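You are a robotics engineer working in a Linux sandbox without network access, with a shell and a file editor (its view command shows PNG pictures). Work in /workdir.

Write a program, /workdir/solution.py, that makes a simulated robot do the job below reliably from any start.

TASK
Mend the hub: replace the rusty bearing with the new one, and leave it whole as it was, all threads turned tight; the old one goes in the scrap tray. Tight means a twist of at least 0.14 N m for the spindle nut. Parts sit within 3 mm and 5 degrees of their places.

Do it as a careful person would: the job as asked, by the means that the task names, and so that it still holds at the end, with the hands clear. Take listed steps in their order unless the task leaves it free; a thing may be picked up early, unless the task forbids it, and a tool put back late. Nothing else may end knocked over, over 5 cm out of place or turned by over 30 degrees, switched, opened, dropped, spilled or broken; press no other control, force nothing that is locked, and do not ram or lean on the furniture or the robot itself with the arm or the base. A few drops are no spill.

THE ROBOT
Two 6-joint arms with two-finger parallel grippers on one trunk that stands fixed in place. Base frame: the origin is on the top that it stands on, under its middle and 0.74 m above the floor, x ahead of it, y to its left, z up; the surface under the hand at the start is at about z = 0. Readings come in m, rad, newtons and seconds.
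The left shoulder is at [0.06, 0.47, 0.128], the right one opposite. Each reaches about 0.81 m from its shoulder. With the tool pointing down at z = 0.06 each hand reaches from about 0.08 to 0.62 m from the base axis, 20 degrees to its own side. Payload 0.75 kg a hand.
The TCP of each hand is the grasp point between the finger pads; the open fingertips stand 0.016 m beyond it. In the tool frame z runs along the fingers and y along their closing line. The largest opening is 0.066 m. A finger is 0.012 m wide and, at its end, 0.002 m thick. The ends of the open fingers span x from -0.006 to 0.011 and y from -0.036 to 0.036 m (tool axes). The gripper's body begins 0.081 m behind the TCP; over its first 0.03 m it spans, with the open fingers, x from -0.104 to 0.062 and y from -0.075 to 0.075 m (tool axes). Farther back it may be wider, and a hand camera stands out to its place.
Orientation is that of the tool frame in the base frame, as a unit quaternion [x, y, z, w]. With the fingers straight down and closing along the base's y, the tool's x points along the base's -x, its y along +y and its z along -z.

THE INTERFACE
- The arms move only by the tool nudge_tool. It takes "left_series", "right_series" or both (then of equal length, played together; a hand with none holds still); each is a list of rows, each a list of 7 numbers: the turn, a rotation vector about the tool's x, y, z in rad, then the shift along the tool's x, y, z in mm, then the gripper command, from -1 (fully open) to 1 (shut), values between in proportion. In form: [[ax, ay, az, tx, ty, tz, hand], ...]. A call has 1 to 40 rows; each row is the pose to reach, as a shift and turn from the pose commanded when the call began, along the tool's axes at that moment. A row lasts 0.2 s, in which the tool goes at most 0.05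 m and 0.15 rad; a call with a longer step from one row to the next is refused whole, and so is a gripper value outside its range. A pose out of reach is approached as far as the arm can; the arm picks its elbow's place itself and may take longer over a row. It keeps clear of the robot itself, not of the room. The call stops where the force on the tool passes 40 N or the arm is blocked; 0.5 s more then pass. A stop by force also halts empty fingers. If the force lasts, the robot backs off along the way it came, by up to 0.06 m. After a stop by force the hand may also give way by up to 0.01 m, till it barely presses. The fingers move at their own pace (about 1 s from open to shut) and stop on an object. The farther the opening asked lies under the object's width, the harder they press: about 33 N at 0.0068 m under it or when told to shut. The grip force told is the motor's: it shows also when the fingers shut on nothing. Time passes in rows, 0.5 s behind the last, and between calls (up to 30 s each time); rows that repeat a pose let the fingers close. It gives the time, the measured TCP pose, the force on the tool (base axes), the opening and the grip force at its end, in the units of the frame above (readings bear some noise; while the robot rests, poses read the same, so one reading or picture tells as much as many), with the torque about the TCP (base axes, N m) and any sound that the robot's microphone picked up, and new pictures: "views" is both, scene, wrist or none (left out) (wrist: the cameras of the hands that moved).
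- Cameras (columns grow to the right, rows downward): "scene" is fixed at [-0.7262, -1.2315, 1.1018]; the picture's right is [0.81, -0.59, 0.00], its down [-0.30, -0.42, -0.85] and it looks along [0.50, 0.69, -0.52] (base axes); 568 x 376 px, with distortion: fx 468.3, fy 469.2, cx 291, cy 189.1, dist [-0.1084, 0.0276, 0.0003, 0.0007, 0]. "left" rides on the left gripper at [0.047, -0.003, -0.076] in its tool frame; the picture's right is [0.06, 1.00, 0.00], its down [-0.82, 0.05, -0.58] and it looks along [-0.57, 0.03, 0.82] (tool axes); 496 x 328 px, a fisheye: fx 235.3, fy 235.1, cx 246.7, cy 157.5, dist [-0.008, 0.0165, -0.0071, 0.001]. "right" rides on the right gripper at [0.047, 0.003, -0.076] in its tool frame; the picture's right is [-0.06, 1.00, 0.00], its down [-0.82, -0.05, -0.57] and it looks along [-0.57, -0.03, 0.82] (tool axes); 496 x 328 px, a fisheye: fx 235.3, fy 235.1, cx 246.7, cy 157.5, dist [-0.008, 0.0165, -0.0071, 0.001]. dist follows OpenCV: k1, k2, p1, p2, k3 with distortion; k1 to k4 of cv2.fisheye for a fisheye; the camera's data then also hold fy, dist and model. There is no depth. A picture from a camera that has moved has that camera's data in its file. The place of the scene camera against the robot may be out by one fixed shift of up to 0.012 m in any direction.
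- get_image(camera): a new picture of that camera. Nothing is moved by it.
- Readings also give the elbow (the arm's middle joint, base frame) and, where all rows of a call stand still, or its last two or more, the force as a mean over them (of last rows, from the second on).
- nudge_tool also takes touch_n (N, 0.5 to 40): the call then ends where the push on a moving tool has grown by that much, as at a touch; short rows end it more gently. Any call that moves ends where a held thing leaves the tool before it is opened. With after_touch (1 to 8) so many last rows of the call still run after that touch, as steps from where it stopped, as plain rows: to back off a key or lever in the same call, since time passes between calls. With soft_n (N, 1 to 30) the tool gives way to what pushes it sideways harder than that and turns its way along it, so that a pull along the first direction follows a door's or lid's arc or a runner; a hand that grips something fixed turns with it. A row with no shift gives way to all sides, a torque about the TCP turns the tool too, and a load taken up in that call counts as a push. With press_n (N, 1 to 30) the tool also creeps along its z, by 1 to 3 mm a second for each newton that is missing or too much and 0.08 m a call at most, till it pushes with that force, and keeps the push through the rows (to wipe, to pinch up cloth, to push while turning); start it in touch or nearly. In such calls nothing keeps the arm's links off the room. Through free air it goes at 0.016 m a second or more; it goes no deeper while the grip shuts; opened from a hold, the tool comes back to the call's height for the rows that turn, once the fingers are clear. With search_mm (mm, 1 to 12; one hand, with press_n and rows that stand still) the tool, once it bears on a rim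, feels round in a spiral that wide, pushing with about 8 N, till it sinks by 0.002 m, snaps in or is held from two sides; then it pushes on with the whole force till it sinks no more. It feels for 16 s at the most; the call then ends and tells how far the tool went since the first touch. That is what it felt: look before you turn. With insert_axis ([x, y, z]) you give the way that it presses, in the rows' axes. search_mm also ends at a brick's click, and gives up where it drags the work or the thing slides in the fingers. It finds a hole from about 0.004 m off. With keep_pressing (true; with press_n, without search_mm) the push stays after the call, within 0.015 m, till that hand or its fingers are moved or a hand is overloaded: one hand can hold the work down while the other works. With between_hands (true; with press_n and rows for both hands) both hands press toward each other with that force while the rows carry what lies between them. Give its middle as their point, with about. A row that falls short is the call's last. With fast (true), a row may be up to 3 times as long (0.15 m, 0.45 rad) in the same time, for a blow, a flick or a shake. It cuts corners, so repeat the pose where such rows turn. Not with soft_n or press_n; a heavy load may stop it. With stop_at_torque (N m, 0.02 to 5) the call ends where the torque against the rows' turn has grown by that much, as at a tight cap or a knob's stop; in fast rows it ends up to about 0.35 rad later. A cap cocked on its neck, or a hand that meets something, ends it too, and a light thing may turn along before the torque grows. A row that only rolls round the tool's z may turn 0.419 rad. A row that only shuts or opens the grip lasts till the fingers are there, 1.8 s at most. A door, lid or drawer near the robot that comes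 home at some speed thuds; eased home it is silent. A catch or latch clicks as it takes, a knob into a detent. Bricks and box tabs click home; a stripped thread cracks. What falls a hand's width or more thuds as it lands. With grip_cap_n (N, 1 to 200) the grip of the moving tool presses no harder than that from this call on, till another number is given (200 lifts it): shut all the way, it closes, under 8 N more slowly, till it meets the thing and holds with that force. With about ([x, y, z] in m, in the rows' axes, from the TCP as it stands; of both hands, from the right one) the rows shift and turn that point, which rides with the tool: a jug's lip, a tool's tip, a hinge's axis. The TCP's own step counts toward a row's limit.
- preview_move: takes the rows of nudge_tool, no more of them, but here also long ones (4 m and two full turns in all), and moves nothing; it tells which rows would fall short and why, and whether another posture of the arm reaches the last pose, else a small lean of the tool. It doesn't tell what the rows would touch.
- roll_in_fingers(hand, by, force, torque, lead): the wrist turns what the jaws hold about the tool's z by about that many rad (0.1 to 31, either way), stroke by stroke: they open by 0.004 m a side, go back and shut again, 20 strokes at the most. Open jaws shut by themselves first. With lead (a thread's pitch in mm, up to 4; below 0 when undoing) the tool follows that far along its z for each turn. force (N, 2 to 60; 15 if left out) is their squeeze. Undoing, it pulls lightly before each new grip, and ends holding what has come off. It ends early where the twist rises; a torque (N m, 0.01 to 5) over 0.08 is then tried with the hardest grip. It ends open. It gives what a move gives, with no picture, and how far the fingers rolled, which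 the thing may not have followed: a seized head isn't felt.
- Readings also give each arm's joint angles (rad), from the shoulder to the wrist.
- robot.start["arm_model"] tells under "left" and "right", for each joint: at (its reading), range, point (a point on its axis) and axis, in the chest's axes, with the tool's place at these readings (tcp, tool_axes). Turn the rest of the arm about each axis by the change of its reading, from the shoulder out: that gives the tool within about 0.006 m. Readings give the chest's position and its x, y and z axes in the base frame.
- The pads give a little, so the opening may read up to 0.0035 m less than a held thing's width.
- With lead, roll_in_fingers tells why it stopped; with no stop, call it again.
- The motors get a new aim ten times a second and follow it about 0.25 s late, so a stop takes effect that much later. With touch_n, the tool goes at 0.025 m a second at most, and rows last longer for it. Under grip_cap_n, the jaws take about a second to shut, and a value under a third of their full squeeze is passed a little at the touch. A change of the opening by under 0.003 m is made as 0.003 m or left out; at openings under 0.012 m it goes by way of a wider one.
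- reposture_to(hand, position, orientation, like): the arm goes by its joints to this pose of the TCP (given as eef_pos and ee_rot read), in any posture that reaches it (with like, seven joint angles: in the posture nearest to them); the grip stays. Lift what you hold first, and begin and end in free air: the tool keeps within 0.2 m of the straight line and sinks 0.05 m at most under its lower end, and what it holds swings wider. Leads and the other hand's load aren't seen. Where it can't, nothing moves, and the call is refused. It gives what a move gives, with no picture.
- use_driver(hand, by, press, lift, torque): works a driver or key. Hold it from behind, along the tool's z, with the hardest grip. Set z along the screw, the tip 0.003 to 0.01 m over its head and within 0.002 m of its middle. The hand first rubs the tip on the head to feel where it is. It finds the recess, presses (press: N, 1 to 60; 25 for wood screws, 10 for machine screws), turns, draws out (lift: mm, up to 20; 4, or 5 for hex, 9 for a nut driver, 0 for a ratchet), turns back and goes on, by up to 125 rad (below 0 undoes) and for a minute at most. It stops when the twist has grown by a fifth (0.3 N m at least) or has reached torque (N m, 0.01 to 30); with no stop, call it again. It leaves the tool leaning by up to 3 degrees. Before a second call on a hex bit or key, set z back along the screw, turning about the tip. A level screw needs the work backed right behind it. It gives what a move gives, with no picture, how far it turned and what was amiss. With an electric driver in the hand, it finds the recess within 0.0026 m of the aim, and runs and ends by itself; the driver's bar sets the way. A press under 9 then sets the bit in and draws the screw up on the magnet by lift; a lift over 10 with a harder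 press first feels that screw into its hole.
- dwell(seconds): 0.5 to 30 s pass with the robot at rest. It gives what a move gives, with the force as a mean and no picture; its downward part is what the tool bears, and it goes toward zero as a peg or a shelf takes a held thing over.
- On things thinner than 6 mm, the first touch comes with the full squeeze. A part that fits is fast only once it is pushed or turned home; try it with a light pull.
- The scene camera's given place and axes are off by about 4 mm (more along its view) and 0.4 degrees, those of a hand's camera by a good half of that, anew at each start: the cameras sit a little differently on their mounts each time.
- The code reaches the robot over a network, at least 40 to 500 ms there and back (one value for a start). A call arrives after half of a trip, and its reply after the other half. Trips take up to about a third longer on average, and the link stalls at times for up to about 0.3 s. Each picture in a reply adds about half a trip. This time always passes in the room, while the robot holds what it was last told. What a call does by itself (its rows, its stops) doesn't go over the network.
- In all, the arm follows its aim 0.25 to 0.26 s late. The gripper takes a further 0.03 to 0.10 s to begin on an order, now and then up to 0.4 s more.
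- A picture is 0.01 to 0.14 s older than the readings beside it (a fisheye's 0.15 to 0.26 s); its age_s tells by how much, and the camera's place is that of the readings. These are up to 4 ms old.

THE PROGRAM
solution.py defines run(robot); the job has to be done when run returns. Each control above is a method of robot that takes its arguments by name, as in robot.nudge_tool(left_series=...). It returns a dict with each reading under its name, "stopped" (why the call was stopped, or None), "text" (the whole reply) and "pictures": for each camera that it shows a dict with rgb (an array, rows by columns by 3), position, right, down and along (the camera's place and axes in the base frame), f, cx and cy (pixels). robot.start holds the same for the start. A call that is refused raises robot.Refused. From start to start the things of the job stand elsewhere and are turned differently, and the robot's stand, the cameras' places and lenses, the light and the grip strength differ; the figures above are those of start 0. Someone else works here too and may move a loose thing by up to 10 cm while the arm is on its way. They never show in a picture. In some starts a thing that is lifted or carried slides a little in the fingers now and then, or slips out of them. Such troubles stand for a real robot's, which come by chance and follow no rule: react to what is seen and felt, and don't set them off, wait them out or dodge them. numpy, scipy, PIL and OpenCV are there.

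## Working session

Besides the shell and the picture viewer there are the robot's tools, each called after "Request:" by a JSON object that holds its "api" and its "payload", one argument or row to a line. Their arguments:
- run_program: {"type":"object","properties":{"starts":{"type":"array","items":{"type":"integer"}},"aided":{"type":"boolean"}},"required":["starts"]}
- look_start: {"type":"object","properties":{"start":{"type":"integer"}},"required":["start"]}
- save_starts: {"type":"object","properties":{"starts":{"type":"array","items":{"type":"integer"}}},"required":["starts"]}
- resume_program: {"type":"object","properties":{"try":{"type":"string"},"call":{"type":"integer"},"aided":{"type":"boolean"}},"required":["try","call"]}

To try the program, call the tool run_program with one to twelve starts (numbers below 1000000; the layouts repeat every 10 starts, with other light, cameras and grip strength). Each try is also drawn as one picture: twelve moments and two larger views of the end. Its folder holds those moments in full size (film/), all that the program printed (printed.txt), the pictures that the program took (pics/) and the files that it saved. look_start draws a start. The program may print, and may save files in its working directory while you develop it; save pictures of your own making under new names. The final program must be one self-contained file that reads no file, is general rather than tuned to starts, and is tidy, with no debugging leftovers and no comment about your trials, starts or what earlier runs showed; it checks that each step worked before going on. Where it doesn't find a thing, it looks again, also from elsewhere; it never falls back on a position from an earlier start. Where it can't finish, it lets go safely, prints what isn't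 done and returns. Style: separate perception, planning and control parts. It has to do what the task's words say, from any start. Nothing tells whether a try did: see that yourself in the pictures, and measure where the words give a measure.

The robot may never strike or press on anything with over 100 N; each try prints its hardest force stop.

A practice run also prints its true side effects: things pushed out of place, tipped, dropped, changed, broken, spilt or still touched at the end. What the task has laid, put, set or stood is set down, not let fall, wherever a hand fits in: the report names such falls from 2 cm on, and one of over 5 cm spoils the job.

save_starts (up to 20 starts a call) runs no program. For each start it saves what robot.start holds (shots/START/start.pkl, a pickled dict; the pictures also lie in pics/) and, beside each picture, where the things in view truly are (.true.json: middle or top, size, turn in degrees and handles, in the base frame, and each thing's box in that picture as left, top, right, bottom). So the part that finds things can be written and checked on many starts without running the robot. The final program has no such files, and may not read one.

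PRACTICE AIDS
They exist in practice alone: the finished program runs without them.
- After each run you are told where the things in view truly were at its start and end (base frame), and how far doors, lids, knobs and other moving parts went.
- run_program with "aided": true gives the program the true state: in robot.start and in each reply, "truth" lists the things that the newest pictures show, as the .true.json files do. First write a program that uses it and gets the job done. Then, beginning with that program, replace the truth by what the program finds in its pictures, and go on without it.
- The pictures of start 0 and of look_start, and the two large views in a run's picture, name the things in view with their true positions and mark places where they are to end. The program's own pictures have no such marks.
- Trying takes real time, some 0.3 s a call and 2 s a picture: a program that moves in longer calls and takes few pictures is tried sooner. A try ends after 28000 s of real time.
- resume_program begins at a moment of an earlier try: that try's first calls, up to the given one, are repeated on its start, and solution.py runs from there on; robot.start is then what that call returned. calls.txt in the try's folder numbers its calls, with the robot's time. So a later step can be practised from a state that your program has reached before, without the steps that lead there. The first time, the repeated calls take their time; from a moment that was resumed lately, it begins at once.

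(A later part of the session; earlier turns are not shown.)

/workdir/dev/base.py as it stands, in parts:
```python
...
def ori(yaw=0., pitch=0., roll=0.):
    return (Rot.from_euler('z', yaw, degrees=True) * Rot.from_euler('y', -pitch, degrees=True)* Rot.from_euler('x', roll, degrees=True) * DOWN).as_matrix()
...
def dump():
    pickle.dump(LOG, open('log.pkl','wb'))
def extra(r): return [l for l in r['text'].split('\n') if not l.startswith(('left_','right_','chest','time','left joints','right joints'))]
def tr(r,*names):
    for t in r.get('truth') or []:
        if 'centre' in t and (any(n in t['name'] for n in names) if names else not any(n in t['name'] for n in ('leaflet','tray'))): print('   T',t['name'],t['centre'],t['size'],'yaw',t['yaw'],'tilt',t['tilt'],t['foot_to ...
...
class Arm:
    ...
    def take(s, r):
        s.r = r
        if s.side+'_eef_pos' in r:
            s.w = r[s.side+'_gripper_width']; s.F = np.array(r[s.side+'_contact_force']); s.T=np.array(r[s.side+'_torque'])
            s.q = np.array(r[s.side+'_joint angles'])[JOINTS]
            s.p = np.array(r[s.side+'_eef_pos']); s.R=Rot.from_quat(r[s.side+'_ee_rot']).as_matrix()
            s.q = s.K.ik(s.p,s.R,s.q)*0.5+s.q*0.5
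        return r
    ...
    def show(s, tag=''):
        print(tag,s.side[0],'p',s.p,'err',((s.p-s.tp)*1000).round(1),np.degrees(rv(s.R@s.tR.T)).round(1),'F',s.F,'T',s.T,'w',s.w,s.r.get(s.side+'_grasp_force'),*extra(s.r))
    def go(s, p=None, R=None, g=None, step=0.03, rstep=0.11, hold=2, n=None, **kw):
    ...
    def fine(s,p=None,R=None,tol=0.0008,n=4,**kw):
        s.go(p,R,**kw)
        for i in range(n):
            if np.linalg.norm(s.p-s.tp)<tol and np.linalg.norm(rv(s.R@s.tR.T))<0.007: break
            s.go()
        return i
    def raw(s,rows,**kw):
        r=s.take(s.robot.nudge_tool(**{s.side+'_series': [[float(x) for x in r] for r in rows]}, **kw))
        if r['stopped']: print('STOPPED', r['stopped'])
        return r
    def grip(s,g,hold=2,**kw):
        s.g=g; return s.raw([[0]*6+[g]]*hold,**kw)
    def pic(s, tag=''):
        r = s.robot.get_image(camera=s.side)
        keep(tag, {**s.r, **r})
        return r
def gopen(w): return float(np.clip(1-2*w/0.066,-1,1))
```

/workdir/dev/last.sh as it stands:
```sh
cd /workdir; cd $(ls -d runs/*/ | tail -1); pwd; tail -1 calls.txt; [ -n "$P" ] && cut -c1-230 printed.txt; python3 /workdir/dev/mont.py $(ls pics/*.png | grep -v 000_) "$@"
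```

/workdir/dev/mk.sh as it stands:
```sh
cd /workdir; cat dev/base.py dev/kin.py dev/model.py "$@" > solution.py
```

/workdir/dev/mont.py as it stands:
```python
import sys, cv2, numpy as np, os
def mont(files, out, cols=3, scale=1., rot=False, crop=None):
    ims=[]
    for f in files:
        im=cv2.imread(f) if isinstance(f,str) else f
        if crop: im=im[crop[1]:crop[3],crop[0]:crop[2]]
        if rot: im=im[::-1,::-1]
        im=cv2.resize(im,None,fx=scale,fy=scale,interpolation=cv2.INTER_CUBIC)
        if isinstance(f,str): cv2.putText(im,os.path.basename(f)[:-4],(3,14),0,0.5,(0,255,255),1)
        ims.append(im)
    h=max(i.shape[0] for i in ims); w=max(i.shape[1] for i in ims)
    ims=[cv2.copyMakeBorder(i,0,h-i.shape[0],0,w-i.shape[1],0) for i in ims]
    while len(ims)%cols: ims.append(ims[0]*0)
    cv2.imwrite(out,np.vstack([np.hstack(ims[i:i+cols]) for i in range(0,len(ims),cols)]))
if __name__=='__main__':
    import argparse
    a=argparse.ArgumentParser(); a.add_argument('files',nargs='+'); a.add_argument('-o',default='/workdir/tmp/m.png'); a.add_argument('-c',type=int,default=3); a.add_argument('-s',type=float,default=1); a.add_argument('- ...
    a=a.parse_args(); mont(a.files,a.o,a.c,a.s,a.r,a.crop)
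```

Request:
{"api": "run_program", "payload": {
  "starts": [0],
  "aided": true
}}

```text
start 0: the program ran to its end; ended at 70 s after 42 calls; force stops 0; side effects: none; picture: runs/008_start0/film.png
truly, at the start (base frame, m): new bearing middle [0.151, -0.19, 0.008], turned 143.0 degrees; four-stud hub middle [0.14, 0.05, 0.076], turned -90.0 degrees; red grease cap middle [0.14, 0.05, 0.125], turned -90.0 degrees; scrap tray top [0.054, 0.26, 0.004], turned -103.0 degrees; hub leaflet middle [0.447, 0.123, 0.133], turned -99.0 degrees; scrap tray middle [0.054, 0.26, 0.014], turned -103.0 degrees
truly, at the end (base frame, m): new bearing middle [0.151, -0.19, 0.008], turned 143.0 degrees; four-stud hub middle [0.139, 0.05, 0.076], turned -90.0 degrees; small outer bearing middle [0.14, 0.05, 0.098], turned -89.0 degrees; spindle washer middle [0.14, 0.05, 0.108], turned -90.0 degrees; spindle nut middle [0.14, 0.05, 0.118], turned -90.0 degrees; red grease cap middle [0.263, 0.167, 0.018], turned -97.0 degrees; scrap tray top [0.054, 0.26, 0.004], turned -103.0 degrees; scrap tray middle [0.054, 0.26, 0.014], turned -103.0 degrees; hub leaflet middle [0.447, 0.123, 0.133], turned -99.0 degrees
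0.2 ] w 0.066 0.0
 l p [0.1387 0.0496 0.1784] err [ 3.7 -0.4 -1.6] [0.3 0.4 0.4] F [-1.  11.9 -2.5] T [0.32 0.08 0.03] w 0.066 0.1
3
 l p [0.1355 0.0491 0.1817] err [ 0.5 -0.9  1.7] [-0.4 -0.1  0.2] F [-1.1  6.  -1.3] T [ 0.37  0.02 -0.02] w 0.066 0.1
 l p [0.1359 0.0513 0.133 ] err [0.9 1.3 1. ] [-0.4 -0.1  0.6] F [ 1.1 -1.2  5.9] T [0.38 0.07 0.04] w 0.066 0.0
3
 l p [0.1348 0.0504 0.1328] err [-0.2  0.4  0.8] [ 0.2  0.  -0. ] F [ 0.7 -3.7 -4.4] T [ 0.09 -0.03  0.  ] w 0.066 0.0
shut l p [0.1354 0.0507 0.1336] err [0.4 0.7 1.6] [0.1 0.1 0.1] F [ 0.   5.8 -7.7] T [-0.41 -0.09 -0.02] w 0.0432 33.5
pull l p [0.1349 0.0493 0.1789] err [-0.1 -0.7 -1.1] [-0.1 -0.1 -0.3] F [ 0.7 -0.9 -6.8] T [-0.35  0.03 -0.03] w 0.0432 32.9 heard: pop
 l p [0.2578 0.1692 0.1833] err [-2.2 -0.8  3.3] [-0.3  0.1 -0. ] F [  6.6 -12.    3.1] T [0.33 0.15 0.01] w 0.0432 33.5
 l p [0.2641 0.1729 0.0409] err [4.1 2.9 0.9] [-0.1 -0.2  0.6] F [ 0.  -0.5  5.3] T [0.23 0.23 0.04] w 0.0432 32.8
 l p [0.2603 0.1687 0.0314] err [ 0.3 -1.3  1.4] [-0.2  0.1 -0. ] F [ 2.2 -0.4  5.7] T [ 0.3   0.15 -0.04] w 0.0432 32.7
 l p [0.2595 0.17   0.0263] err [-0.5  0.   1.3] [ 0.2 -0.1 -0.1] F [ 0.3 -0.7  8.3] T [0.25 0.25 0.  ] w 0.0432 32.8
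 l p [0.26   0.1692 0.0255] err [ 0.  -0.8  5.5] [-0.5 -0.3 -0.3] F [-0.2 -0.2 23.8] T [ 0.56  0.53 -0.11] w 0.0432 32.2
   T new bearing [0.151, -0.19, 0.008] [0.045, 0.045, 0.016] yaw 143.0 tilt 0 [0.0, 0.016]
   T four-stud hub [0.139, 0.05, 0.076] [0.126, 0.126, 0.072] yaw -90.0 tilt 0 [0.04, 0.112]
   T spindle nut [0.14, 0.05, 0.118] [0.029, 0.033, 0.016] yaw -90.0 tilt 0 [0.11, 0.126]
   T red grease cap [0.263, 0.167, 0.018] [0.051, 0.051, 0.035] yaw -97.0 tilt 0 [0.0, 0.035]
 l p [0.1353 0.0202 0.1443] err [ 0.3  0.2 -0.7] [ 0.1  0.2 -0.1] F [-0.8  2.2 -5.5] T [0.23 0.07 0.04] w 0.066 0.2
 l p [0.1344 0.0503 0.1445] err [-0.6  0.3 -0.5] [-0.   0.2  0.3] F [ 2.1 -4.5  4.8] T [ 0.35 -0.03 -0.02] w 0.066 0.0
   T new bearing [0.151, -0.19, 0.008] [0.045, 0.045, 0.016] yaw 143.0 tilt 0 [0.0, 0.016]
   T four-stud hub [0.139, 0.05, 0.076] [0.126, 0.126, 0.072] yaw -90.0 tilt 0 [0.04, 0.112]
   T small outer bearing [0.14, 0.05, 0.098] [0.038, 0.038, 0.016] yaw -89.0 tilt 0 [0.09, 0.106]
   T spindle washer [0.14, 0.05, 0.108] [0.033, 0.031, 0.003] yaw -90.0 tilt 0 [0.106, 0.109]
   T spindle nut [0.14, 0.05, 0.118] [0.029, 0.033, 0.016] yaw -90.0 tilt 0 [0.11, 0.126]
   T red grease cap [0.263, 0.167, 0.018] [0.051, 0.051, 0.035] yaw -97.0 tilt 0 [0.0, 0.035]
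```

```bash
cd /workdir; sh dev/last.sh -c 3 -s 2 --crop 100 0 400 230; head -14 $(ls -d runs/*/ | tail -1)/printed.txt
```

```text
/workdir/runs/008_start0
42 69.2 s get_image
 l p [0.1979 0.2004 0.2973] err [-2.1  0.4 -2.7] [ 0.4  0.  -0.2] F [-3.5  9.1 -8.9] T [-0.31 -0.08 -0.04] w 0.066 0.1
R r p [ 0.1614 -0.1608  0.0989] err [ 1.4 -0.8 -1.1] [-0.3 -0.1 -0.2] F [-2.6 -6.8  1.1] T [-0.22  0.08  0.2 ] w 0.066 0.0
 l p [0.1387 0.0496 0.1784] err [ 3.7 -0.4 -1.6] [0.3 0.4 0.4] F [-1.  11.9 -2.5] T [0.32 0.08 0.03] w 0.066 0.1
3
 l p [0.1355 0.0491 0.1817] err [ 0.5 -0.9  1.7] [-0.4 -0.1  0.2] F [-1.1  6.  -1.3] T [ 0.37  0.02 -0.02] w 0.066 0.1
 l p [0.1359 0.0513 0.133 ] err [0.9 1.3 1. ] [-0.4 -0.1  0.6] F [ 1.1 -1.2  5.9] T [0.38 0.07 0.04] w 0.066 0.0
3
 l p [0.1348 0.0504 0.1328] err [-0.2  0.4  0.8] [ 0.2  0.  -0. ] F [ 0.7 -3.7 -4.4] T [ 0.09 -0.03  0.  ] w 0.066 0.0
shut l p [0.1354 0.0507 0.1336] err [0.4 0.7 1.6] [0.1 0.1 0.1] F [ 0.   5.8 -7.7] T [-0.41 -0.09 -0.02] w 0.0432 33.5
pull l p [0.1349 0.0493 0.1789] err [-0.1 -0.7 -1.1] [-0.1 -0.1 -0.3] F [ 0.7 -0.9 -6.8] T [-0.35  0.03 -0.03] w 0.0432 32.9 heard: pop
 l p [0.2578 0.1692 0.1833] err [-2.2 -0.8  3.3] [-0.3  0.1 -0. ] F [  6.6 -12.    3.1] T [0.33 0.15 0.01] w 0.0432 33.5
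 l p [0.2641 0.1729 0.0409] err [4.1 2.9 0.9] [-0.1 -0.2  0.6] F [ 0.  -0.5  5.3] T [0.23 0.23 0.04] w 0.0432 32.8
 l p [0.2603 0.1687 0.0314] err [ 0.3 -1.3  1.4] [-0.2  0.1 -0. ] F [ 2.2 -0.4  5.7] T [ 0.3   0.15 -0.04] w 0.0432 32.7
 l p [0.2595 0.17   0.0263] err [-0.5  0.   1.3] [ 0.2 -0.1 -0.1] F [ 0.3 -0.7  8.3] T [0.25 0.25 0.  ] w 0.0432 32.8
```

View /workdir/tmp/m.png

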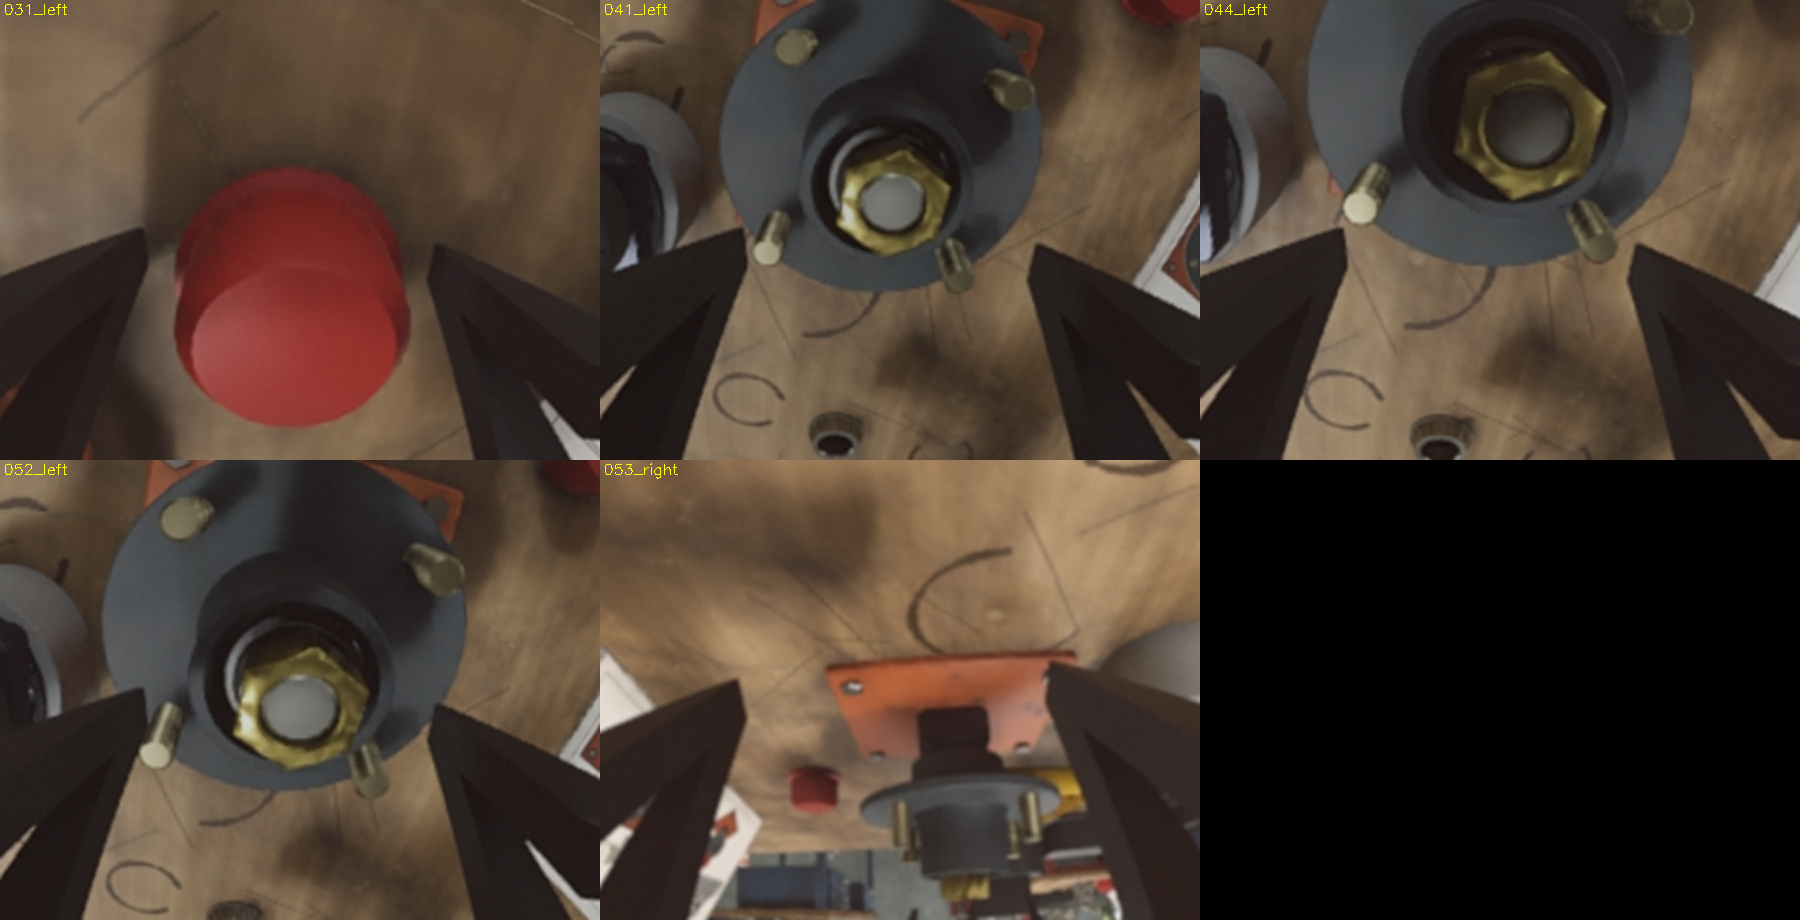

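```bash
cd /workdir; cat > dev/e6.py <<'EOF'
def run(robot):
    L = Arm(robot,'left'); R = Arm(robot,'right')
    L.fine([0.135,0.05,0.15], ori(-60)); L.show(); L.pic()
    L.fine([0.135,0.05,0.131], g=gopen(0.045),step=0.005); L.show(); L.pic(); R.pic()
    L.grip(1.); L.show('shut'); tr(L.pic(),'nut')
    for i in range(5):
        r=L.take(robot.roll_in_fingers(hand='left',by=-6.283,force=40,lead=-2.)); L.show('roll'); print(r['time_s'],L.q)
        tr(L.pic(),'nut','washer','four')
        if L.r['left_grasp_force']>5: break
    dump()
EOF
sh dev/mk.sh dev/e6.py
```

```text
(no output)
```

Request:
{"api": "resume_program", "payload": {
  "try": "runs/008_start0",
  "call": 40,
  "aided": true
}}

```text
start 0: the program ran to its end; ended at 139 s after 17 calls; force stops 0; side effects: hub nut is still touched; picture: runs/009_start0/film.png
truly, at the start (base frame, m): new bearing middle [0.151, -0.19, 0.008], turned 143.0 degrees; four-stud hub middle [0.14, 0.05, 0.076], turned -90.0 degrees; red grease cap middle [0.14, 0.05, 0.125], turned -90.0 degrees; scrap tray top [0.054, 0.26, 0.004], turned -103.0 degrees; hub leaflet middle [0.447, 0.123, 0.133], turned -99.0 degrees; scrap tray middle [0.054, 0.26, 0.014], turned -103.0 degrees
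truly, at the end (base frame, m): new bearing middle [0.151, -0.19, 0.008], turned 143.0 degrees; four-stud hub middle [0.139, 0.05, 0.076], turned -90.0 degrees; small outer bearing middle [0.14, 0.05, 0.098], turned -89.0 degrees; spindle washer middle [0.14, 0.05, 0.108], turned -90.0 degrees; spindle nut middle [0.14, 0.05, 0.118], turned 29.0 degrees; red grease cap middle [0.263, 0.167, 0.018], turned -97.0 degrees; scrap tray top [0.054, 0.26, 0.004], turned -103.0 degrees; scrap tray middle [0.054, 0.26, 0.014], turned -103.0 degrees; hub leaflet middle [0.447, 0.123, 0.133], turned -99.0 degrees
 l p [0.1349 0.0497 0.1505] err [-0.1 -0.3  0.5] [-0.1 -0.1 -0. ] F [  2.5 -10.6   3.1] T [0.15 0.02 0.01] w 0.066 0.1
 l p [0.1345 0.0498 0.1303] err [-0.5 -0.2 -0.7] [-0.4  0.1  0.1] F [ 0.5 -5.  -0.9] T [-0.29 -0.12  0.01] w 0.0452 0.3
shut l p [0.1381 0.051  0.1304] err [ 3.1  1.  -0.6] [-0.2 -0.1  0.5] F [ 2.4 -8.6  0.1] T [0.24 0.12 0.02] w 0.028 33.1
   T spindle nut [0.14, 0.05, 0.118] [0.029, 0.033, 0.016] yaw -90.0 tilt 0 [0.11, 0.126]
roll l p [0.1369 0.0529 0.1311] err [1.9 2.9 0.1] [ -0.7   0.2 120.9] F [ 1.2 -0.2  0.8] T [ 0.43  0.19 -0.07] w 0.028 33.0 fingers rolled: -2.164 strokes: 6 stopped: the arm has no room for the strokes
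138.5 [ 1.3907  0.248   1.5692 -0.0039  1.3145  2.4541]
   T four-stud hub [0.139, 0.05, 0.076] [0.126, 0.126, 0.072] yaw -90.0 tilt 0 [0.04, 0.112]
   T spindle washer [0.14, 0.05, 0.108] [0.033, 0.031, 0.003] yaw -90.0 tilt 0 [0.106, 0.109]
   T spindle nut [0.14, 0.05, 0.118] [0.029, 0.033, 0.016] yaw 29.0 tilt 0 [0.11, 0.126]
```

```bash
cd /workdir; P=1 sh dev/last.sh -c 4 -s 1.5 --crop 100 0 400 230
```

```text
/workdir/runs/009_start0
57 138.8 s get_image
 l p [0.1349 0.0497 0.1505] err [-0.1 -0.3  0.5] [-0.1 -0.1 -0. ] F [  2.5 -10.6   3.1] T [0.15 0.02 0.01] w 0.066 0.1
 l p [0.1345 0.0498 0.1303] err [-0.5 -0.2 -0.7] [-0.4  0.1  0.1] F [ 0.5 -5.  -0.9] T [-0.29 -0.12  0.01] w 0.0452 0.3
shut l p [0.1381 0.051  0.1304] err [ 3.1  1.  -0.6] [-0.2 -0.1  0.5] F [ 2.4 -8.6  0.1] T [0.24 0.12 0.02] w 0.028 33.1
   T spindle nut [0.14, 0.05, 0.118] [0.029, 0.033, 0.016] yaw -90.0 tilt 0 [0.11, 0.126]
roll l p [0.1369 0.0529 0.1311] err [1.9 2.9 0.1] [ -0.7   0.2 120.9] F [ 1.2 -0.2  0.8] T [ 0.43  0.19 -0.07] w 0.028 33.0 fingers rolled: -2.164 strokes: 6 stopped: the arm has no room for the strokes
138.5 [ 1.3907  0.248   1.5692 -0.0039  1.3145  2.4541]
   T four-stud hub [0.139, 0.05, 0.076] [0.126, 0.126, 0.072] yaw -90.0 tilt 0 [0.04, 0.112]
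   T spindle washer [0.14, 0.05, 0.108] [0.033, 0.031, 0.003] yaw -90.0 tilt 0 [0.106, 0.109]
   T spindle nut [0.14, 0.05, 0.118] [0.029, 0.033, 0.016] yaw 29.0 tilt 0 [0.11, 0.126]
```

View /workdir/tmp/m.png

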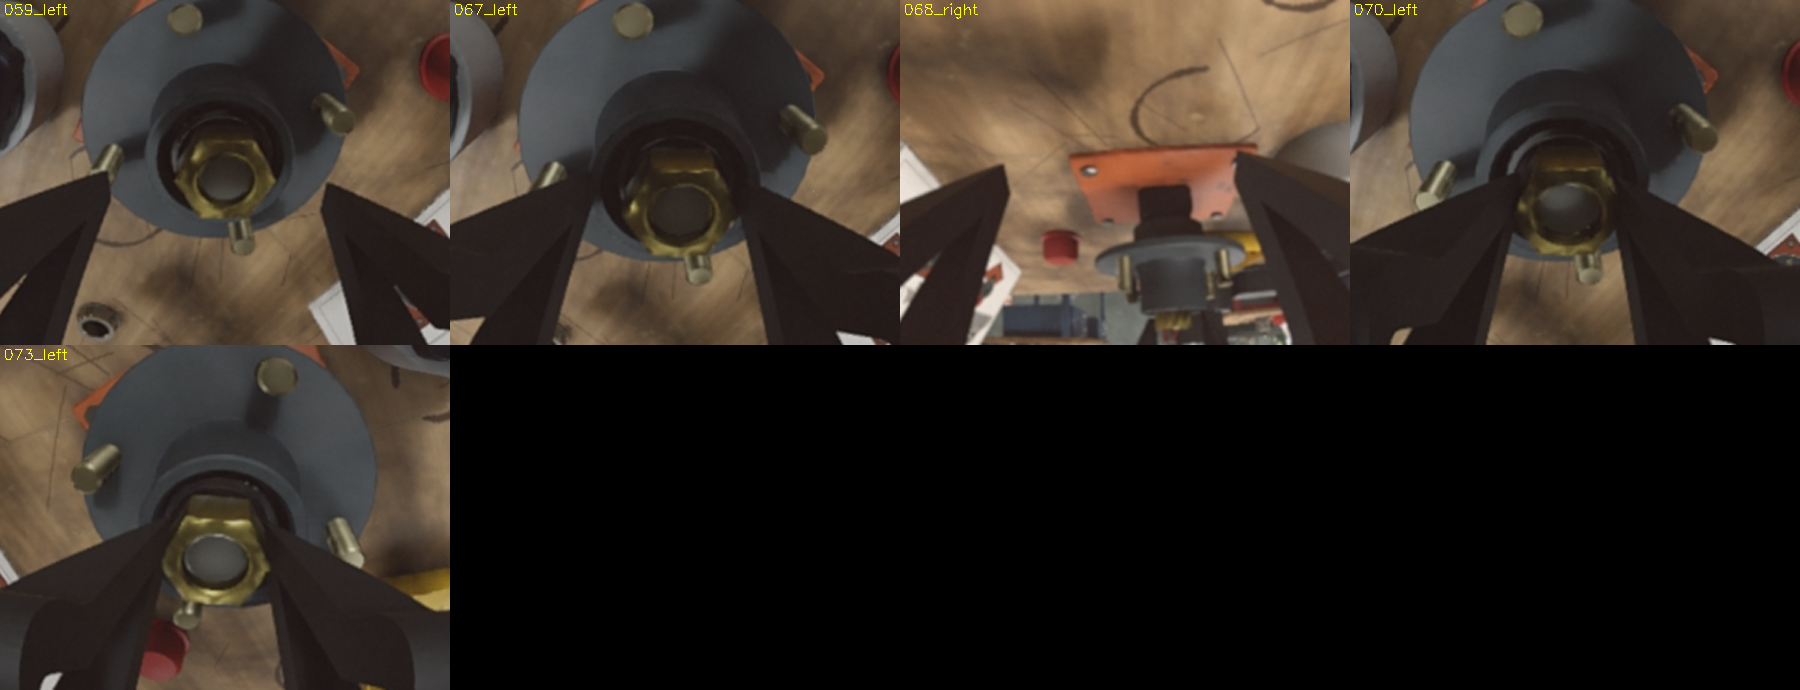

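```bash
cd /workdir; cat > dev/e6.py <<'EOF'
def roll(L,a,dz=0.,g=None,hold=2,**kw):
    n=int(np.ceil(abs(a)/0.4)); g=L.g if g is None else g
    rows=[[0,0,a*k/n,0,0,-dz*k/n,g] for k in range(1,n+1)]
    if dz: 
        n=int(np.ceil(abs(a)/0.145)); rows=[[0,0,a*k/n,0,0,-dz*k/n,g] for k in range(1,n+1)]
    return L.raw(rows+rows[-1:]*hold,**kw)
def run(robot):
    L = Arm(robot,'left'); R = Arm(robot,'right')
    L.fine([0.1365,0.051,0.15], ori(-150)); L.show(); L.pic()
    L.fine([0.1365,0.051,0.131], g=gopen(0.045),step=0.005); L.show()
    for i in range(8):
        L.grip(1.); L.show('shut')
        r=roll(L,-np.pi); L.show('rolled'); print(L.q, r['time_s'])
        tr(L.pic(),'nut')
        L.grip(gopen(0.045))
        roll(L,np.pi)
    dump()
EOF
sh dev/mk.sh dev/e6.py
```

```text
(no output)
```

Request:
{"api": "resume_program", "payload": {
  "try": "runs/008_start0",
  "call": 40,
  "aided": true
}}

```text
start 0: the program ran to its end; ended at 158 s after 51 calls; force stops 0; side effects: none; picture: runs/010_start0/film.png
truly, at the start (base frame, m): new bearing middle [0.151, -0.19, 0.008], turned 143.0 degrees; four-stud hub middle [0.14, 0.05, 0.076], turned -90.0 degrees; red grease cap middle [0.14, 0.05, 0.125], turned -90.0 degrees; scrap tray top [0.054, 0.26, 0.004], turned -103.0 degrees; hub leaflet middle [0.447, 0.123, 0.133], turned -99.0 degrees; scrap tray middle [0.054, 0.26, 0.014], turned -103.0 degrees
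truly, at the end (base frame, m): new bearing middle [0.151, -0.19, 0.008], turned 143.0 degrees; four-stud hub middle [0.139, 0.05, 0.076], turned -90.0 degrees; small outer bearing middle [0.14, 0.05, 0.098], turned -89.0 degrees; spindle washer middle [0.14, 0.05, 0.108], turned -90.0 degrees; spindle nut middle [0.14, 0.05, 0.124], turned -62.0 degrees; red grease cap middle [0.263, 0.167, 0.018], turned -97.0 degrees; scrap tray top [0.054, 0.26, 0.004], turned -103.0 degrees; scrap tray middle [0.054, 0.26, 0.014], turned -103.0 degrees; hub leaflet middle [0.447, 0.123, 0.133], turned -99.0 degrees
w 0.0318 32.5
[1.3838 0.2533 1.557  0.003  1.3323 1.9088] 98.9
   T spindle nut [0.14, 0.05, 0.119] [0.029, 0.033, 0.016] yaw -86.0 tilt 0 [0.111, 0.127]
shut l p [0.1365 0.0523 0.1334] err [0.  1.3 2.4] [-0.2  0.3  0.9] F [ 1.  -4.9 -0.1] T [0.25 0.08 0.06] w 0.0318 32.6
rolled l p [0.138  0.0532 0.1334] err [1.5 2.2 2.4] [  -0.3   -0.1 -179.8] F [ 3.2 -5.1  0.7] T [ 0.45  0.25 -0.05] w 0.0316 33.1
[1.3837 0.2513 1.5576 0.004  1.3316 1.9084] 107.6
   T spindle nut [0.14, 0.05, 0.12] [0.029, 0.033, 0.016] yaw 99.0 tilt 0 [0.112, 0.128]
shut l p [0.1368 0.0526 0.1338] err [0.3 1.6 2.8] [-0.4  0.1  0.4] F [ 1.8 -9.5  0.9] T [0.55 0.1  0.02] w 0.0316 33.0
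rolled l p [0.1365 0.0524 0.1343] err [0.  1.4 3.3] [  0.2   0.8 179.9] F [ 0.1  0.5 -0.4] T [ 0.39  0.17 -0.06] w 0.0276 33.0
[1.3877 0.2477 1.5597 0.0047 1.3262 1.9078] 116.6
   T spindle nut [0.14, 0.05, 0.121] [0.029, 0.033, 0.016] yaw -62.0 tilt 0 [0.113, 0.129]
shut l p [0.1363 0.0525 0.1344] err [-0.2  1.5  3.4] [-0.7  0.3  0.6] F [ 0.6 -5.9 -0.2] T [ 0.27 -0.11  0.  ] w 0.0276 33.0
rolled l p [0.1382 0.0535 0.1352] err [1.7 2.5 4.2] [   0.    -0.7 -179.7] F [ 2.4 -1.5 -0.1] T [ 0.4   0.31 -0.07] w 0.0276 32.6
[1.384  0.2441 1.5604 0.0021 1.3291 1.911 ] 125.6
   T spindle nut [0.14, 0.05, 0.122] [0.029, 0.033, 0.016] yaw 118.0 tilt 0 [0.114, 0.13]
shut l p [0.1366 0.0524 0.1358] err [0.1 1.4 4.8] [-0.6  0.1  0.6] F [ 0.2 -1.2 -0.1] T [ 0.09 -0.01  0.01] w 0.0278 32.7
rolled l p [0.1379 0.0531 0.1363] err [1.4 2.1 5.3] [  -0.2   -0.8 -179.7] F [ 2.9 -3.7  0.5] T [ 0.63  0.18 -0.05] w 0.0276 33.1
[1.3849 0.2442 1.5569 0.0032 1.332  1.9117] 134.7
   T spindle nut [0.14, 0.05, 0.123] [0.029, 0.033, 0.016] yaw -61.0 tilt 0 [0.115, 0.131]
shut l p [0.1364 0.0524 0.1366] err [-0.1  1.4  5.6] [-0.8  0.4  0.4] F [ 0.2 -1.6  0. ] T [ 0.07 -0.01  0.01] w 0.0276 32.6
rolled l p [0.1383 0.0535 0.1372] err [1.8 2.5 6.2] [ -0.    0.7 179.9] F [0.3 7.8 0.9] T [ 0.11  0.13 -0.09] w 0.0276 33.1
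[1.3839 0.2429 1.5565 0.0021 1.3338 1.9052] 143.9
   T spindle nut [0.14, 0.05, 0.123] [0.029, 0.033, 0.016] yaw 118.0 tilt 0 [0.115, 0.131]
shut l p [0.1364 0.0524 0.1373] err [-0.1  1.4  6.3] [-0.8  0.3  0.5] F [0.4 3.6 0.1] T [-0.19  0.01 -0.03] w 0.0276 33.2
rolled l p [0.1385 0.0533 0.1377] err [2.  2.3 6.7] [   0.1   -0.9 -180. ] F [ 2.1 -2.8  5.2] T [ 0.81  0.18 -0.13] w 0.0276 32.9
[1.3837 0.2424 1.5553 0.0026 1.3344 1.906 ] 152.9
   T spindle nut [0.14, 0.05, 0.124] [0.029, 0.033, 0.016] yaw -62.0 tilt 0 [0.116, 0.132]
```

```bash
cd /workdir; sh dev/last.sh -c 5 -s 1.2 --crop 100 0 400 230;  head -22 $(ls -d runs/*/ | tail -1)/printed.txt
```

```text
/workdir/runs/010_start0
91 157.6 s nudge_tool
 l p [0.1367 0.0512 0.149 ] err [ 0.2  0.2 -1. ] [ 0.1 -0.1 -0.2] F [  2.5 -10.4   0.3] T [0.16 0.12 0.01] w 0.066 0.1
 l p [0.1357 0.0502 0.1311] err [-0.8 -0.8  0.1] [-0.1  0.1 -0.3] F [  2.4 -13.3   1.8] T [ 0.39 -0.03 -0.04] w 0.045 0.1
shut l p [0.1349 0.0516 0.1312] err [-1.6  0.6  0.2] [ 0.1  0.1 -0.1] F [ 0.7 -9.4 -0.5] T [ 0.33  0.08 -0.1 ] w 0.0318 33.2
rolled l p [0.1391 0.0537 0.1316] err [2.6 2.7 0.6] [  -0.     0.7 -179.7] F [ 3.  -0.9 -0.7] T [ 0.3   0.08 -0.09] w 0.0318 33.0
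[ 1.3825  0.2578  1.5544 -0.0003  1.3376  1.9109] 90.0
   T spindle nut [0.14, 0.05, 0.118] [0.029, 0.033, 0.016] yaw 91.0 tilt 0 [0.11, 0.126]
shut l p [0.1362 0.0522 0.1319] err [-0.3  1.2  0.9] [-0.1  0.4  0.4] F [ 0.6 -8.6  0. ] T [ 0.39  0.04 -0.02] w 0.0318 33.2
rolled l p [0.1382 0.0533 0.1323] err [1.7 2.3 1.3] [  -0.2    0.1 -179.8] F [  3.4 -11.2   2.2] T [ 0.7   0.22 -0.08] w 0.0318 32.5
[1.3838 0.2533 1.557  0.003  1.3323 1.9088] 98.9
   T spindle nut [0.14, 0.05, 0.119] [0.029, 0.033, 0.016] yaw -86.0 tilt 0 [0.111, 0.127]
shut l p [0.1365 0.0523 0.1334] err [0.  1.3 2.4] [-0.2  0.3  0.9] F [ 1.  -4.9 -0.1] T [0.25 0.08 0.06] w 0.0318 32.6
rolled l p [0.138  0.0532 0.1334] err [1.5 2.2 2.4] [  -0.3   -0.1 -179.8] F [ 3.2 -5.1  0.7] T [ 0.45  0.25 -0.05] w 0.0316 33.1
[1.3837 0.2513 1.5576 0.004  1.3316 1.9084] 107.6
   T spindle nut [0.14, 0.05, 0.12] [0.029, 0.033, 0.016] yaw 99.0 tilt 0 [0.112, 0.128]
shut l p [0.1368 0.0526 0.1338] err [0.3 1.6 2.8] [-0.4  0.1  0.4] F [ 1.8 -9.5  0.9] T [0.55 0.1  0.02] w 0.0316 33.0
rolled l p [0.1365 0.0524 0.1343] err [0.  1.4 3.3] [  0.2   0.8 179.9] F [ 0.1  0.5 -0.4] T [ 0.39  0.17 -0.06] w 0.0276 33.0
[1.3877 0.2477 1.5597 0.0047 1.3262 1.9078] 116.6
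   T spindle nut [0.14, 0.05, 0.121] [0.029, 0.033, 0.016] yaw -62.0 tilt 0 [0.113, 0.129]
shut l p [0.1363 0.0525 0.1344] err [-0.2  1.5  3.4] [-0.7  0.3  0.6] F [ 0.6 -5.9 -0.2] T [ 0.27 -0.11  0.  ] w 0.0276 33.0
rolled l p [0.1382 0.0535 0.1352] err [1.7 2.5 4.2] [   0.    -0.7 -179.7] F [ 2.4 -1.5 -0.1] T [ 0.4   0.31 -0.07] w 0.0276 32.6
[1.384  0.2441 1.5604 0.0021 1.3291 1.911 ] 125.6
   T spindle nut [0.14, 0.05, 0.122] [0.029, 0.033, 0.016] yaw 118.0 tilt 0 [0.114, 0.13]
```

View /workdir/tmp/m.png

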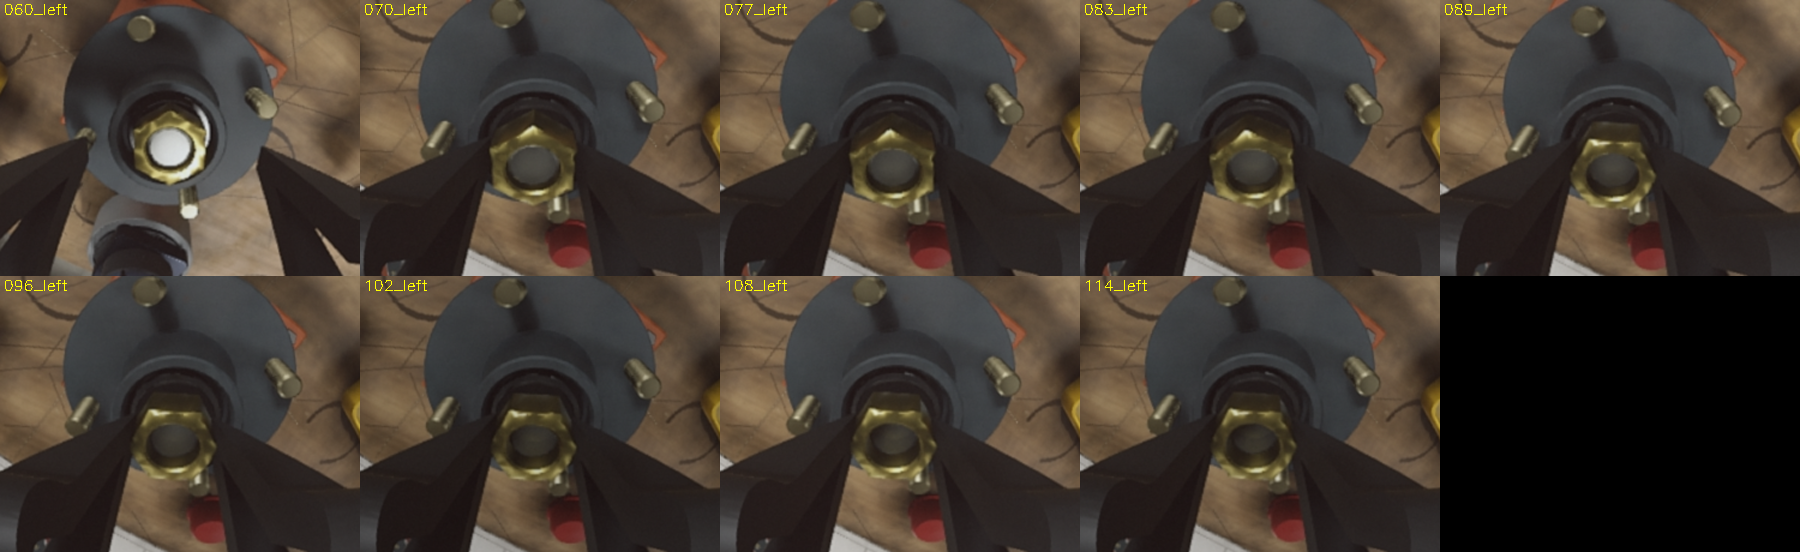

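```bash
cd /workdir
cat > dev/roll.py <<'EOF'
def roll(L,a,g=None,hold=2,**kw):
    n=int(np.ceil(abs(a)/0.4)); g=L.g if g is None else g
    rows=[[0,0,a*k/n,0,0,0,g] for k in range(1,n+1)]
    return L.raw(rows+rows[-1:]*hold,**kw)
def sh(L,t): print(t,L.p,'F',L.F,'Tz',L.T[2],'w',L.w,*extra(L.r))
EOF
cat > dev/e7.py <<'EOF'
def run(robot):
    L = Arm(robot,'left'); R = Arm(robot,'right')
    z=0.1375
    for i in range(14):
        L.fine([0.1365,0.0525,z], ori(-150),g=gopen(0.045),n=1)
        L.grip(1.)
        r=roll(L,-np.pi); sh(L,'rolled'); p=L.p.copy()
        L.go(L.p+[0,0,0.003],L.R); sh(L,'   pulled')
        tr(L.pic(),'nut')
        if L.p[2]-p[2]>0.0025: 
            L.go(L.p+[0,0,0.004],L.R); sh(L,'   pulled')
            if L.p[2]-p[2]>0.005: break
        L.go(p,L.R)
        L.grip(gopen(0.045))
        roll(L,np.pi); z+=0.00075
    L.go(L.p+[0,0,0.02],L.R); tr(L.pic()); R.pic()
    dump()
EOF
sh dev/mk.sh dev/roll.py dev/e7.py
```

```text
(no output)
```

Request:
{"api": "resume_program", "payload": {
  "try": "runs/010_start0",
  "call": 91,
  "aided": true
}}

```text
start 0: the program ran to its end; ended at 213 s after 36 calls; force stops 0; side effects: hub nut is still touched; picture: runs/011_start0/film.png
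truly, at the start (base frame, m): new bearing middle [0.151, -0.19, 0.008], turned 143.0 degrees; four-stud hub middle [0.14, 0.05, 0.076], turned -90.0 degrees; red grease cap middle [0.14, 0.05, 0.125], turned -90.0 degrees; scrap tray top [0.054, 0.26, 0.004], turned -103.0 degrees; hub leaflet middle [0.447, 0.123, 0.133], turned -99.0 degrees; scrap tray middle [0.054, 0.26, 0.014], turned -103.0 degrees
truly, at the end (base frame, m): new bearing middle [0.151, -0.19, 0.008], turned 143.0 degrees; four-stud hub middle [0.139, 0.05, 0.076], turned -90.0 degrees; small outer bearing middle [0.14, 0.05, 0.098], turned -89.0 degrees; spindle washer middle [0.14, 0.05, 0.108], turned -90.0 degrees; spindle nut middle [0.143, 0.051, 0.151], turned -61.0 degrees; red grease cap middle [0.263, 0.167, 0.018], turned -97.0 degrees; scrap tray top [0.054, 0.26, 0.004], turned -103.0 degrees; scrap tray middle [0.054, 0.26, 0.014], turned -103.0 degrees; hub leaflet middle [0.447, 0.123, 0.133], turned -99.0 degrees
rolled [0.1371 0.0527 0.1373] F [-1.5  7.7  0.4] Tz -0.07 w 0.0276
   pulled [0.1371 0.0527 0.1374] F [ -0.1   2.3 -16.2] Tz -0.02 w 0.0276
   T spindle nut [0.14, 0.05, 0.125] [0.029, 0.033, 0.016] yaw 118.0 tilt 0 [0.117, 0.133]
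rolled [0.1383 0.0535 0.1395] F [ 2.8 -0.8 -0.8] Tz -0.07 w 0.0276
   pulled [0.1383 0.0535 0.1395] F [ 2.4  3.4 -9.1] Tz -0.01 w 0.0276
   T spindle nut [0.14, 0.05, 0.126] [0.029, 0.033, 0.016] yaw -61.0 tilt 0 [0.118, 0.134]
rolled [0.1385 0.0534 0.1383] F [ 3.8 -8.8 11.6] Tz -0.13 w 0.0276
   pulled [0.1385 0.0535 0.1384] F [  1.6   2.8 -17.2] Tz -0.05 w 0.0276
   T spindle nut [0.14, 0.05, 0.127] [0.029, 0.033, 0.016] yaw 118.0 tilt 0 [0.119, 0.135]
rolled [0.1356 0.0523 0.1402] F [ -1.4 -11.2   0.5] Tz -0.02 w 0.0276
   pulled [0.1375 0.0526 0.1448] F [-0.9  4.1 -6.5] Tz -0.02 w 0.0276
   T spindle nut [0.142, 0.051, 0.132] [0.029, 0.033, 0.016] yaw -61.0 tilt 2 [0.124, 0.141]
   pulled [0.1381 0.0526 0.1487] F [-1.1  3.  -6.5] Tz -0.03 w 0.0276
   T new bearing [0.151, -0.19, 0.008] [0.045, 0.045, 0.016] yaw 143.0 tilt 0 [0.0, 0.016]
   T four-stud hub [0.139, 0.05, 0.076] [0.126, 0.126, 0.072] yaw -90.0 tilt 0 [0.04, 0.112]
   T small outer bearing [0.14, 0.05, 0.098] [0.038, 0.038, 0.016] yaw -89.0 tilt 0 [0.09, 0.106]
   T spindle washer [0.14, 0.05, 0.108] [0.033, 0.031, 0.003] yaw -90.0 tilt 0 [0.106, 0.109]
   T spindle nut [0.143, 0.051, 0.151] [0.029, 0.033, 0.016] yaw -61.0 tilt 1 [0.142, 0.159]
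   T red grease cap [0.263, 0.167, 0.018] [0.051, 0.051, 0.035] yaw -97.0 tilt 0 [0.0, 0.035]
```

```bash
cd /workdir; cat >> dev/roll.py <<'EOF'
def setdown(L,xy,z0,R=None):
    L.go([*xy,z0+0.012],R); L.go()
    z=z0+0.012
    for i in range(12):
        z-=0.003; L.go([*xy,z],step=0.003,hold=1)
        if L.p[2]-z>0.003 and L.F[2]>11: break
    sh(L,'down')
EOF
cat > dev/e8.py <<'EOF'
def run(robot):
    L = Arm(robot,'left'); R = Arm(robot,'right')
    L.go([0.14,0.06,0.18],ori(-70)); L.go([0.18,0.17,0.18]); setdown(L,[0.18,0.17],0.021)
    L.grip(gopen(0.045)); L.go([0.18,0.17,0.06]); tr(L.pic(),'nut'); L.go([0.18,0.17,0.18],g=-1)
    L.fine([0.136,0.0515,0.17],ori(-80)); L.pic()
    L.fine([0.136,0.02,0.145]); L.pic()
    L.fine([0.136,0.0515,0.14]); L.pic()
    L.fine([0.136,0.0515,0.108],step=0.005); L.show(); L.pic(); R.pic()
    L.grip(1.); L.show()
    for z in (0.12,0.15,0.2,0.22):
        L.go([0.136,0.0515,z],step=0.004); L.show(); tr(L.pic(),'four','washer','outer','rusty','spacer'); 
    tr(R.pic())
    dump()
EOF
sh dev/mk.sh dev/roll.py dev/e8.py; tail -3 runs/011_start0/calls.txt
```

```text
125 211.6 s nudge_tool
126 211.9 s get_image
127 212.3 s get_image
```

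Request:
{"api": "resume_program", "payload": {
  "try": "runs/011_start0",
  "call": 125,
  "aided": true
}}

```text
start 0: the program ran to its end; ended at 276 s after 44 calls; force stops 0; side effects: hub body is still touched; hub body does not stay where it was left; picture: runs/012_start0/film.png
truly, at the start (base frame, m): new bearing middle [0.151, -0.19, 0.008], turned 143.0 degrees; four-stud hub middle [0.14, 0.05, 0.076], turned -90.0 degrees; red grease cap middle [0.14, 0.05, 0.125], turned -90.0 degrees; scrap tray top [0.054, 0.26, 0.004], turned -103.0 degrees; hub leaflet middle [0.447, 0.123, 0.133], turned -99.0 degrees; scrap tray middle [0.054, 0.26, 0.014], turned -103.0 degrees
truly, at the end (base frame, m): new bearing middle [0.151, -0.19, 0.008], turned 143.0 degrees; bearing spacer middle [0.14, 0.05, 0.075], turned -90.0 degrees; four-stud hub middle [0.139, 0.049, 0.15], turned -96.0 degrees; small outer bearing middle [0.139, 0.047, 0.172], turned -96.0 degrees; spindle washer middle [0.14, 0.045, 0.182], turned -97.0 degrees; spindle nut middle [0.183, 0.165, 0.008], turned -163.0 degrees; red grease cap middle [0.263, 0.167, 0.018], turned -97.0 degrees; rusty bearing middle [0.14, 0.05, 0.053], turned -93.0 degrees; scrap tray top [0.054, 0.26, 0.004], turned -103.0 degrees; scrap tray middle [0.054, 0.26, 0.014], turned -103.0 degrees; hub leaflet middle [0.447, 0.123, 0.133], turned -99.0 degrees
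 28.5
   T four-stud hub [0.14, 0.051, 0.077] [0.126, 0.126, 0.072] yaw -97.0 tilt 3 [0.038, 0.117]
   T small outer bearing [0.14, 0.05, 0.099] [0.038, 0.038, 0.016] yaw -97.0 tilt 2 [0.09, 0.108]
   T spindle washer [0.14, 0.05, 0.109] [0.033, 0.031, 0.003] yaw -97.0 tilt 2 [0.107, 0.111]
 l p [0.1354 0.0529 0.1332] err [ -0.6   1.4 -16.8] [2.1 0.3 0.1] F [  1.3  -2.8 -22.1] T [-0.4   0.1   0.01] w 0.052 28.6
   T four-stud hub [0.14, 0.051, 0.097] [0.126, 0.126, 0.072] yaw -97.0 tilt 3 [0.057, 0.138]
   T small outer bearing [0.139, 0.05, 0.119] [0.038, 0.038, 0.016] yaw -97.0 tilt 3 [0.11, 0.129]
   T spindle washer [0.141, 0.048, 0.129] [0.033, 0.031, 0.003] yaw -97.0 tilt 3 [0.126, 0.132]
 l p [0.1339 0.0487 0.1809] err [ -2.1  -2.8 -19.1] [ 2.6  0.5 -0.8] F [  4.4 -18.  -24.2] T [-0.43  0.1   0.02] w 0.052 28.3
   T four-stud hub [0.138, 0.048, 0.145] [0.126, 0.126, 0.072] yaw -97.0 tilt 3 [0.104, 0.186]
   T small outer bearing [0.138, 0.046, 0.167] [0.038, 0.038, 0.016] yaw -97.0 tilt 3 [0.158, 0.177]
   T spindle washer [0.14, 0.044, 0.177] [0.033, 0.031, 0.003] yaw -97.0 tilt 3 [0.174, 0.179]
STOPPED stopped in row 6 (left hand): the arm was blocked; the commanded pose is now the measured one
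 l p [0.1347 0.0493 0.1872] err [ -1.3  -2.2 -32.8] [ 3.   0.5 -0.3] F [ 0.   0.  -8.3] T [ 0.3   0.1  -0.05] w 0.052 28.5 stops so far: 1 stopped in row 6 (left hand): the arm was blocked; the commanded pose is now the measured one
   T four-stud hub [0.139, 0.049, 0.151] [0.126, 0.126, 0.072] yaw -96.0 tilt 3 [0.109, 0.192]
   T small outer bearing [0.139, 0.047, 0.173] [0.038, 0.038, 0.016] yaw -96.0 tilt 3 [0.163, 0.182]
   T spindle washer [0.14, 0.045, 0.182] [0.033, 0.031, 0.003] yaw -97.0 tilt 3 [0.179, 0.185]
   T new bearing [0.151, -0.19, 0.008] [0.045, 0.045, 0.016] yaw 143.0 tilt 0 [0.0, 0.016]
   T bearing spacer [0.14, 0.05, 0.075] [0.025, 0.025, 0.028] yaw -90.0 tilt 0 [0.061, 0.09]
   T four-stud hub [0.139, 0.049, 0.15] [0.126, 0.126, 0.072] yaw -96.0 tilt 3 [0.109, 0.192]
   T small outer bearing [0.139, 0.047, 0.172] [0.038, 0.038, 0.016] yaw -96.0 tilt 3 [0.163, 0.182]
   T spindle washer [0.14, 0.045, 0.182] [0.033, 0.031, 0.003] yaw -97.0 tilt 3 [0.179, 0.185]
   T spindle nut [0.183, 0.165, 0.008] [0.029, 0.033, 0.016] yaw -163.0 tilt 0 [0.0, 0.016]
   T red grease cap [0.263, 0.167, 0.018] [0.051, 0.051, 0.035] yaw -97.0 tilt 0 [0.0, 0.035]
   T rusty bearing [0.14, 0.05, 0.053] [0.045, 0.045, 0.016] yaw -93.0 tilt 0 [0.045, 0.061]
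```

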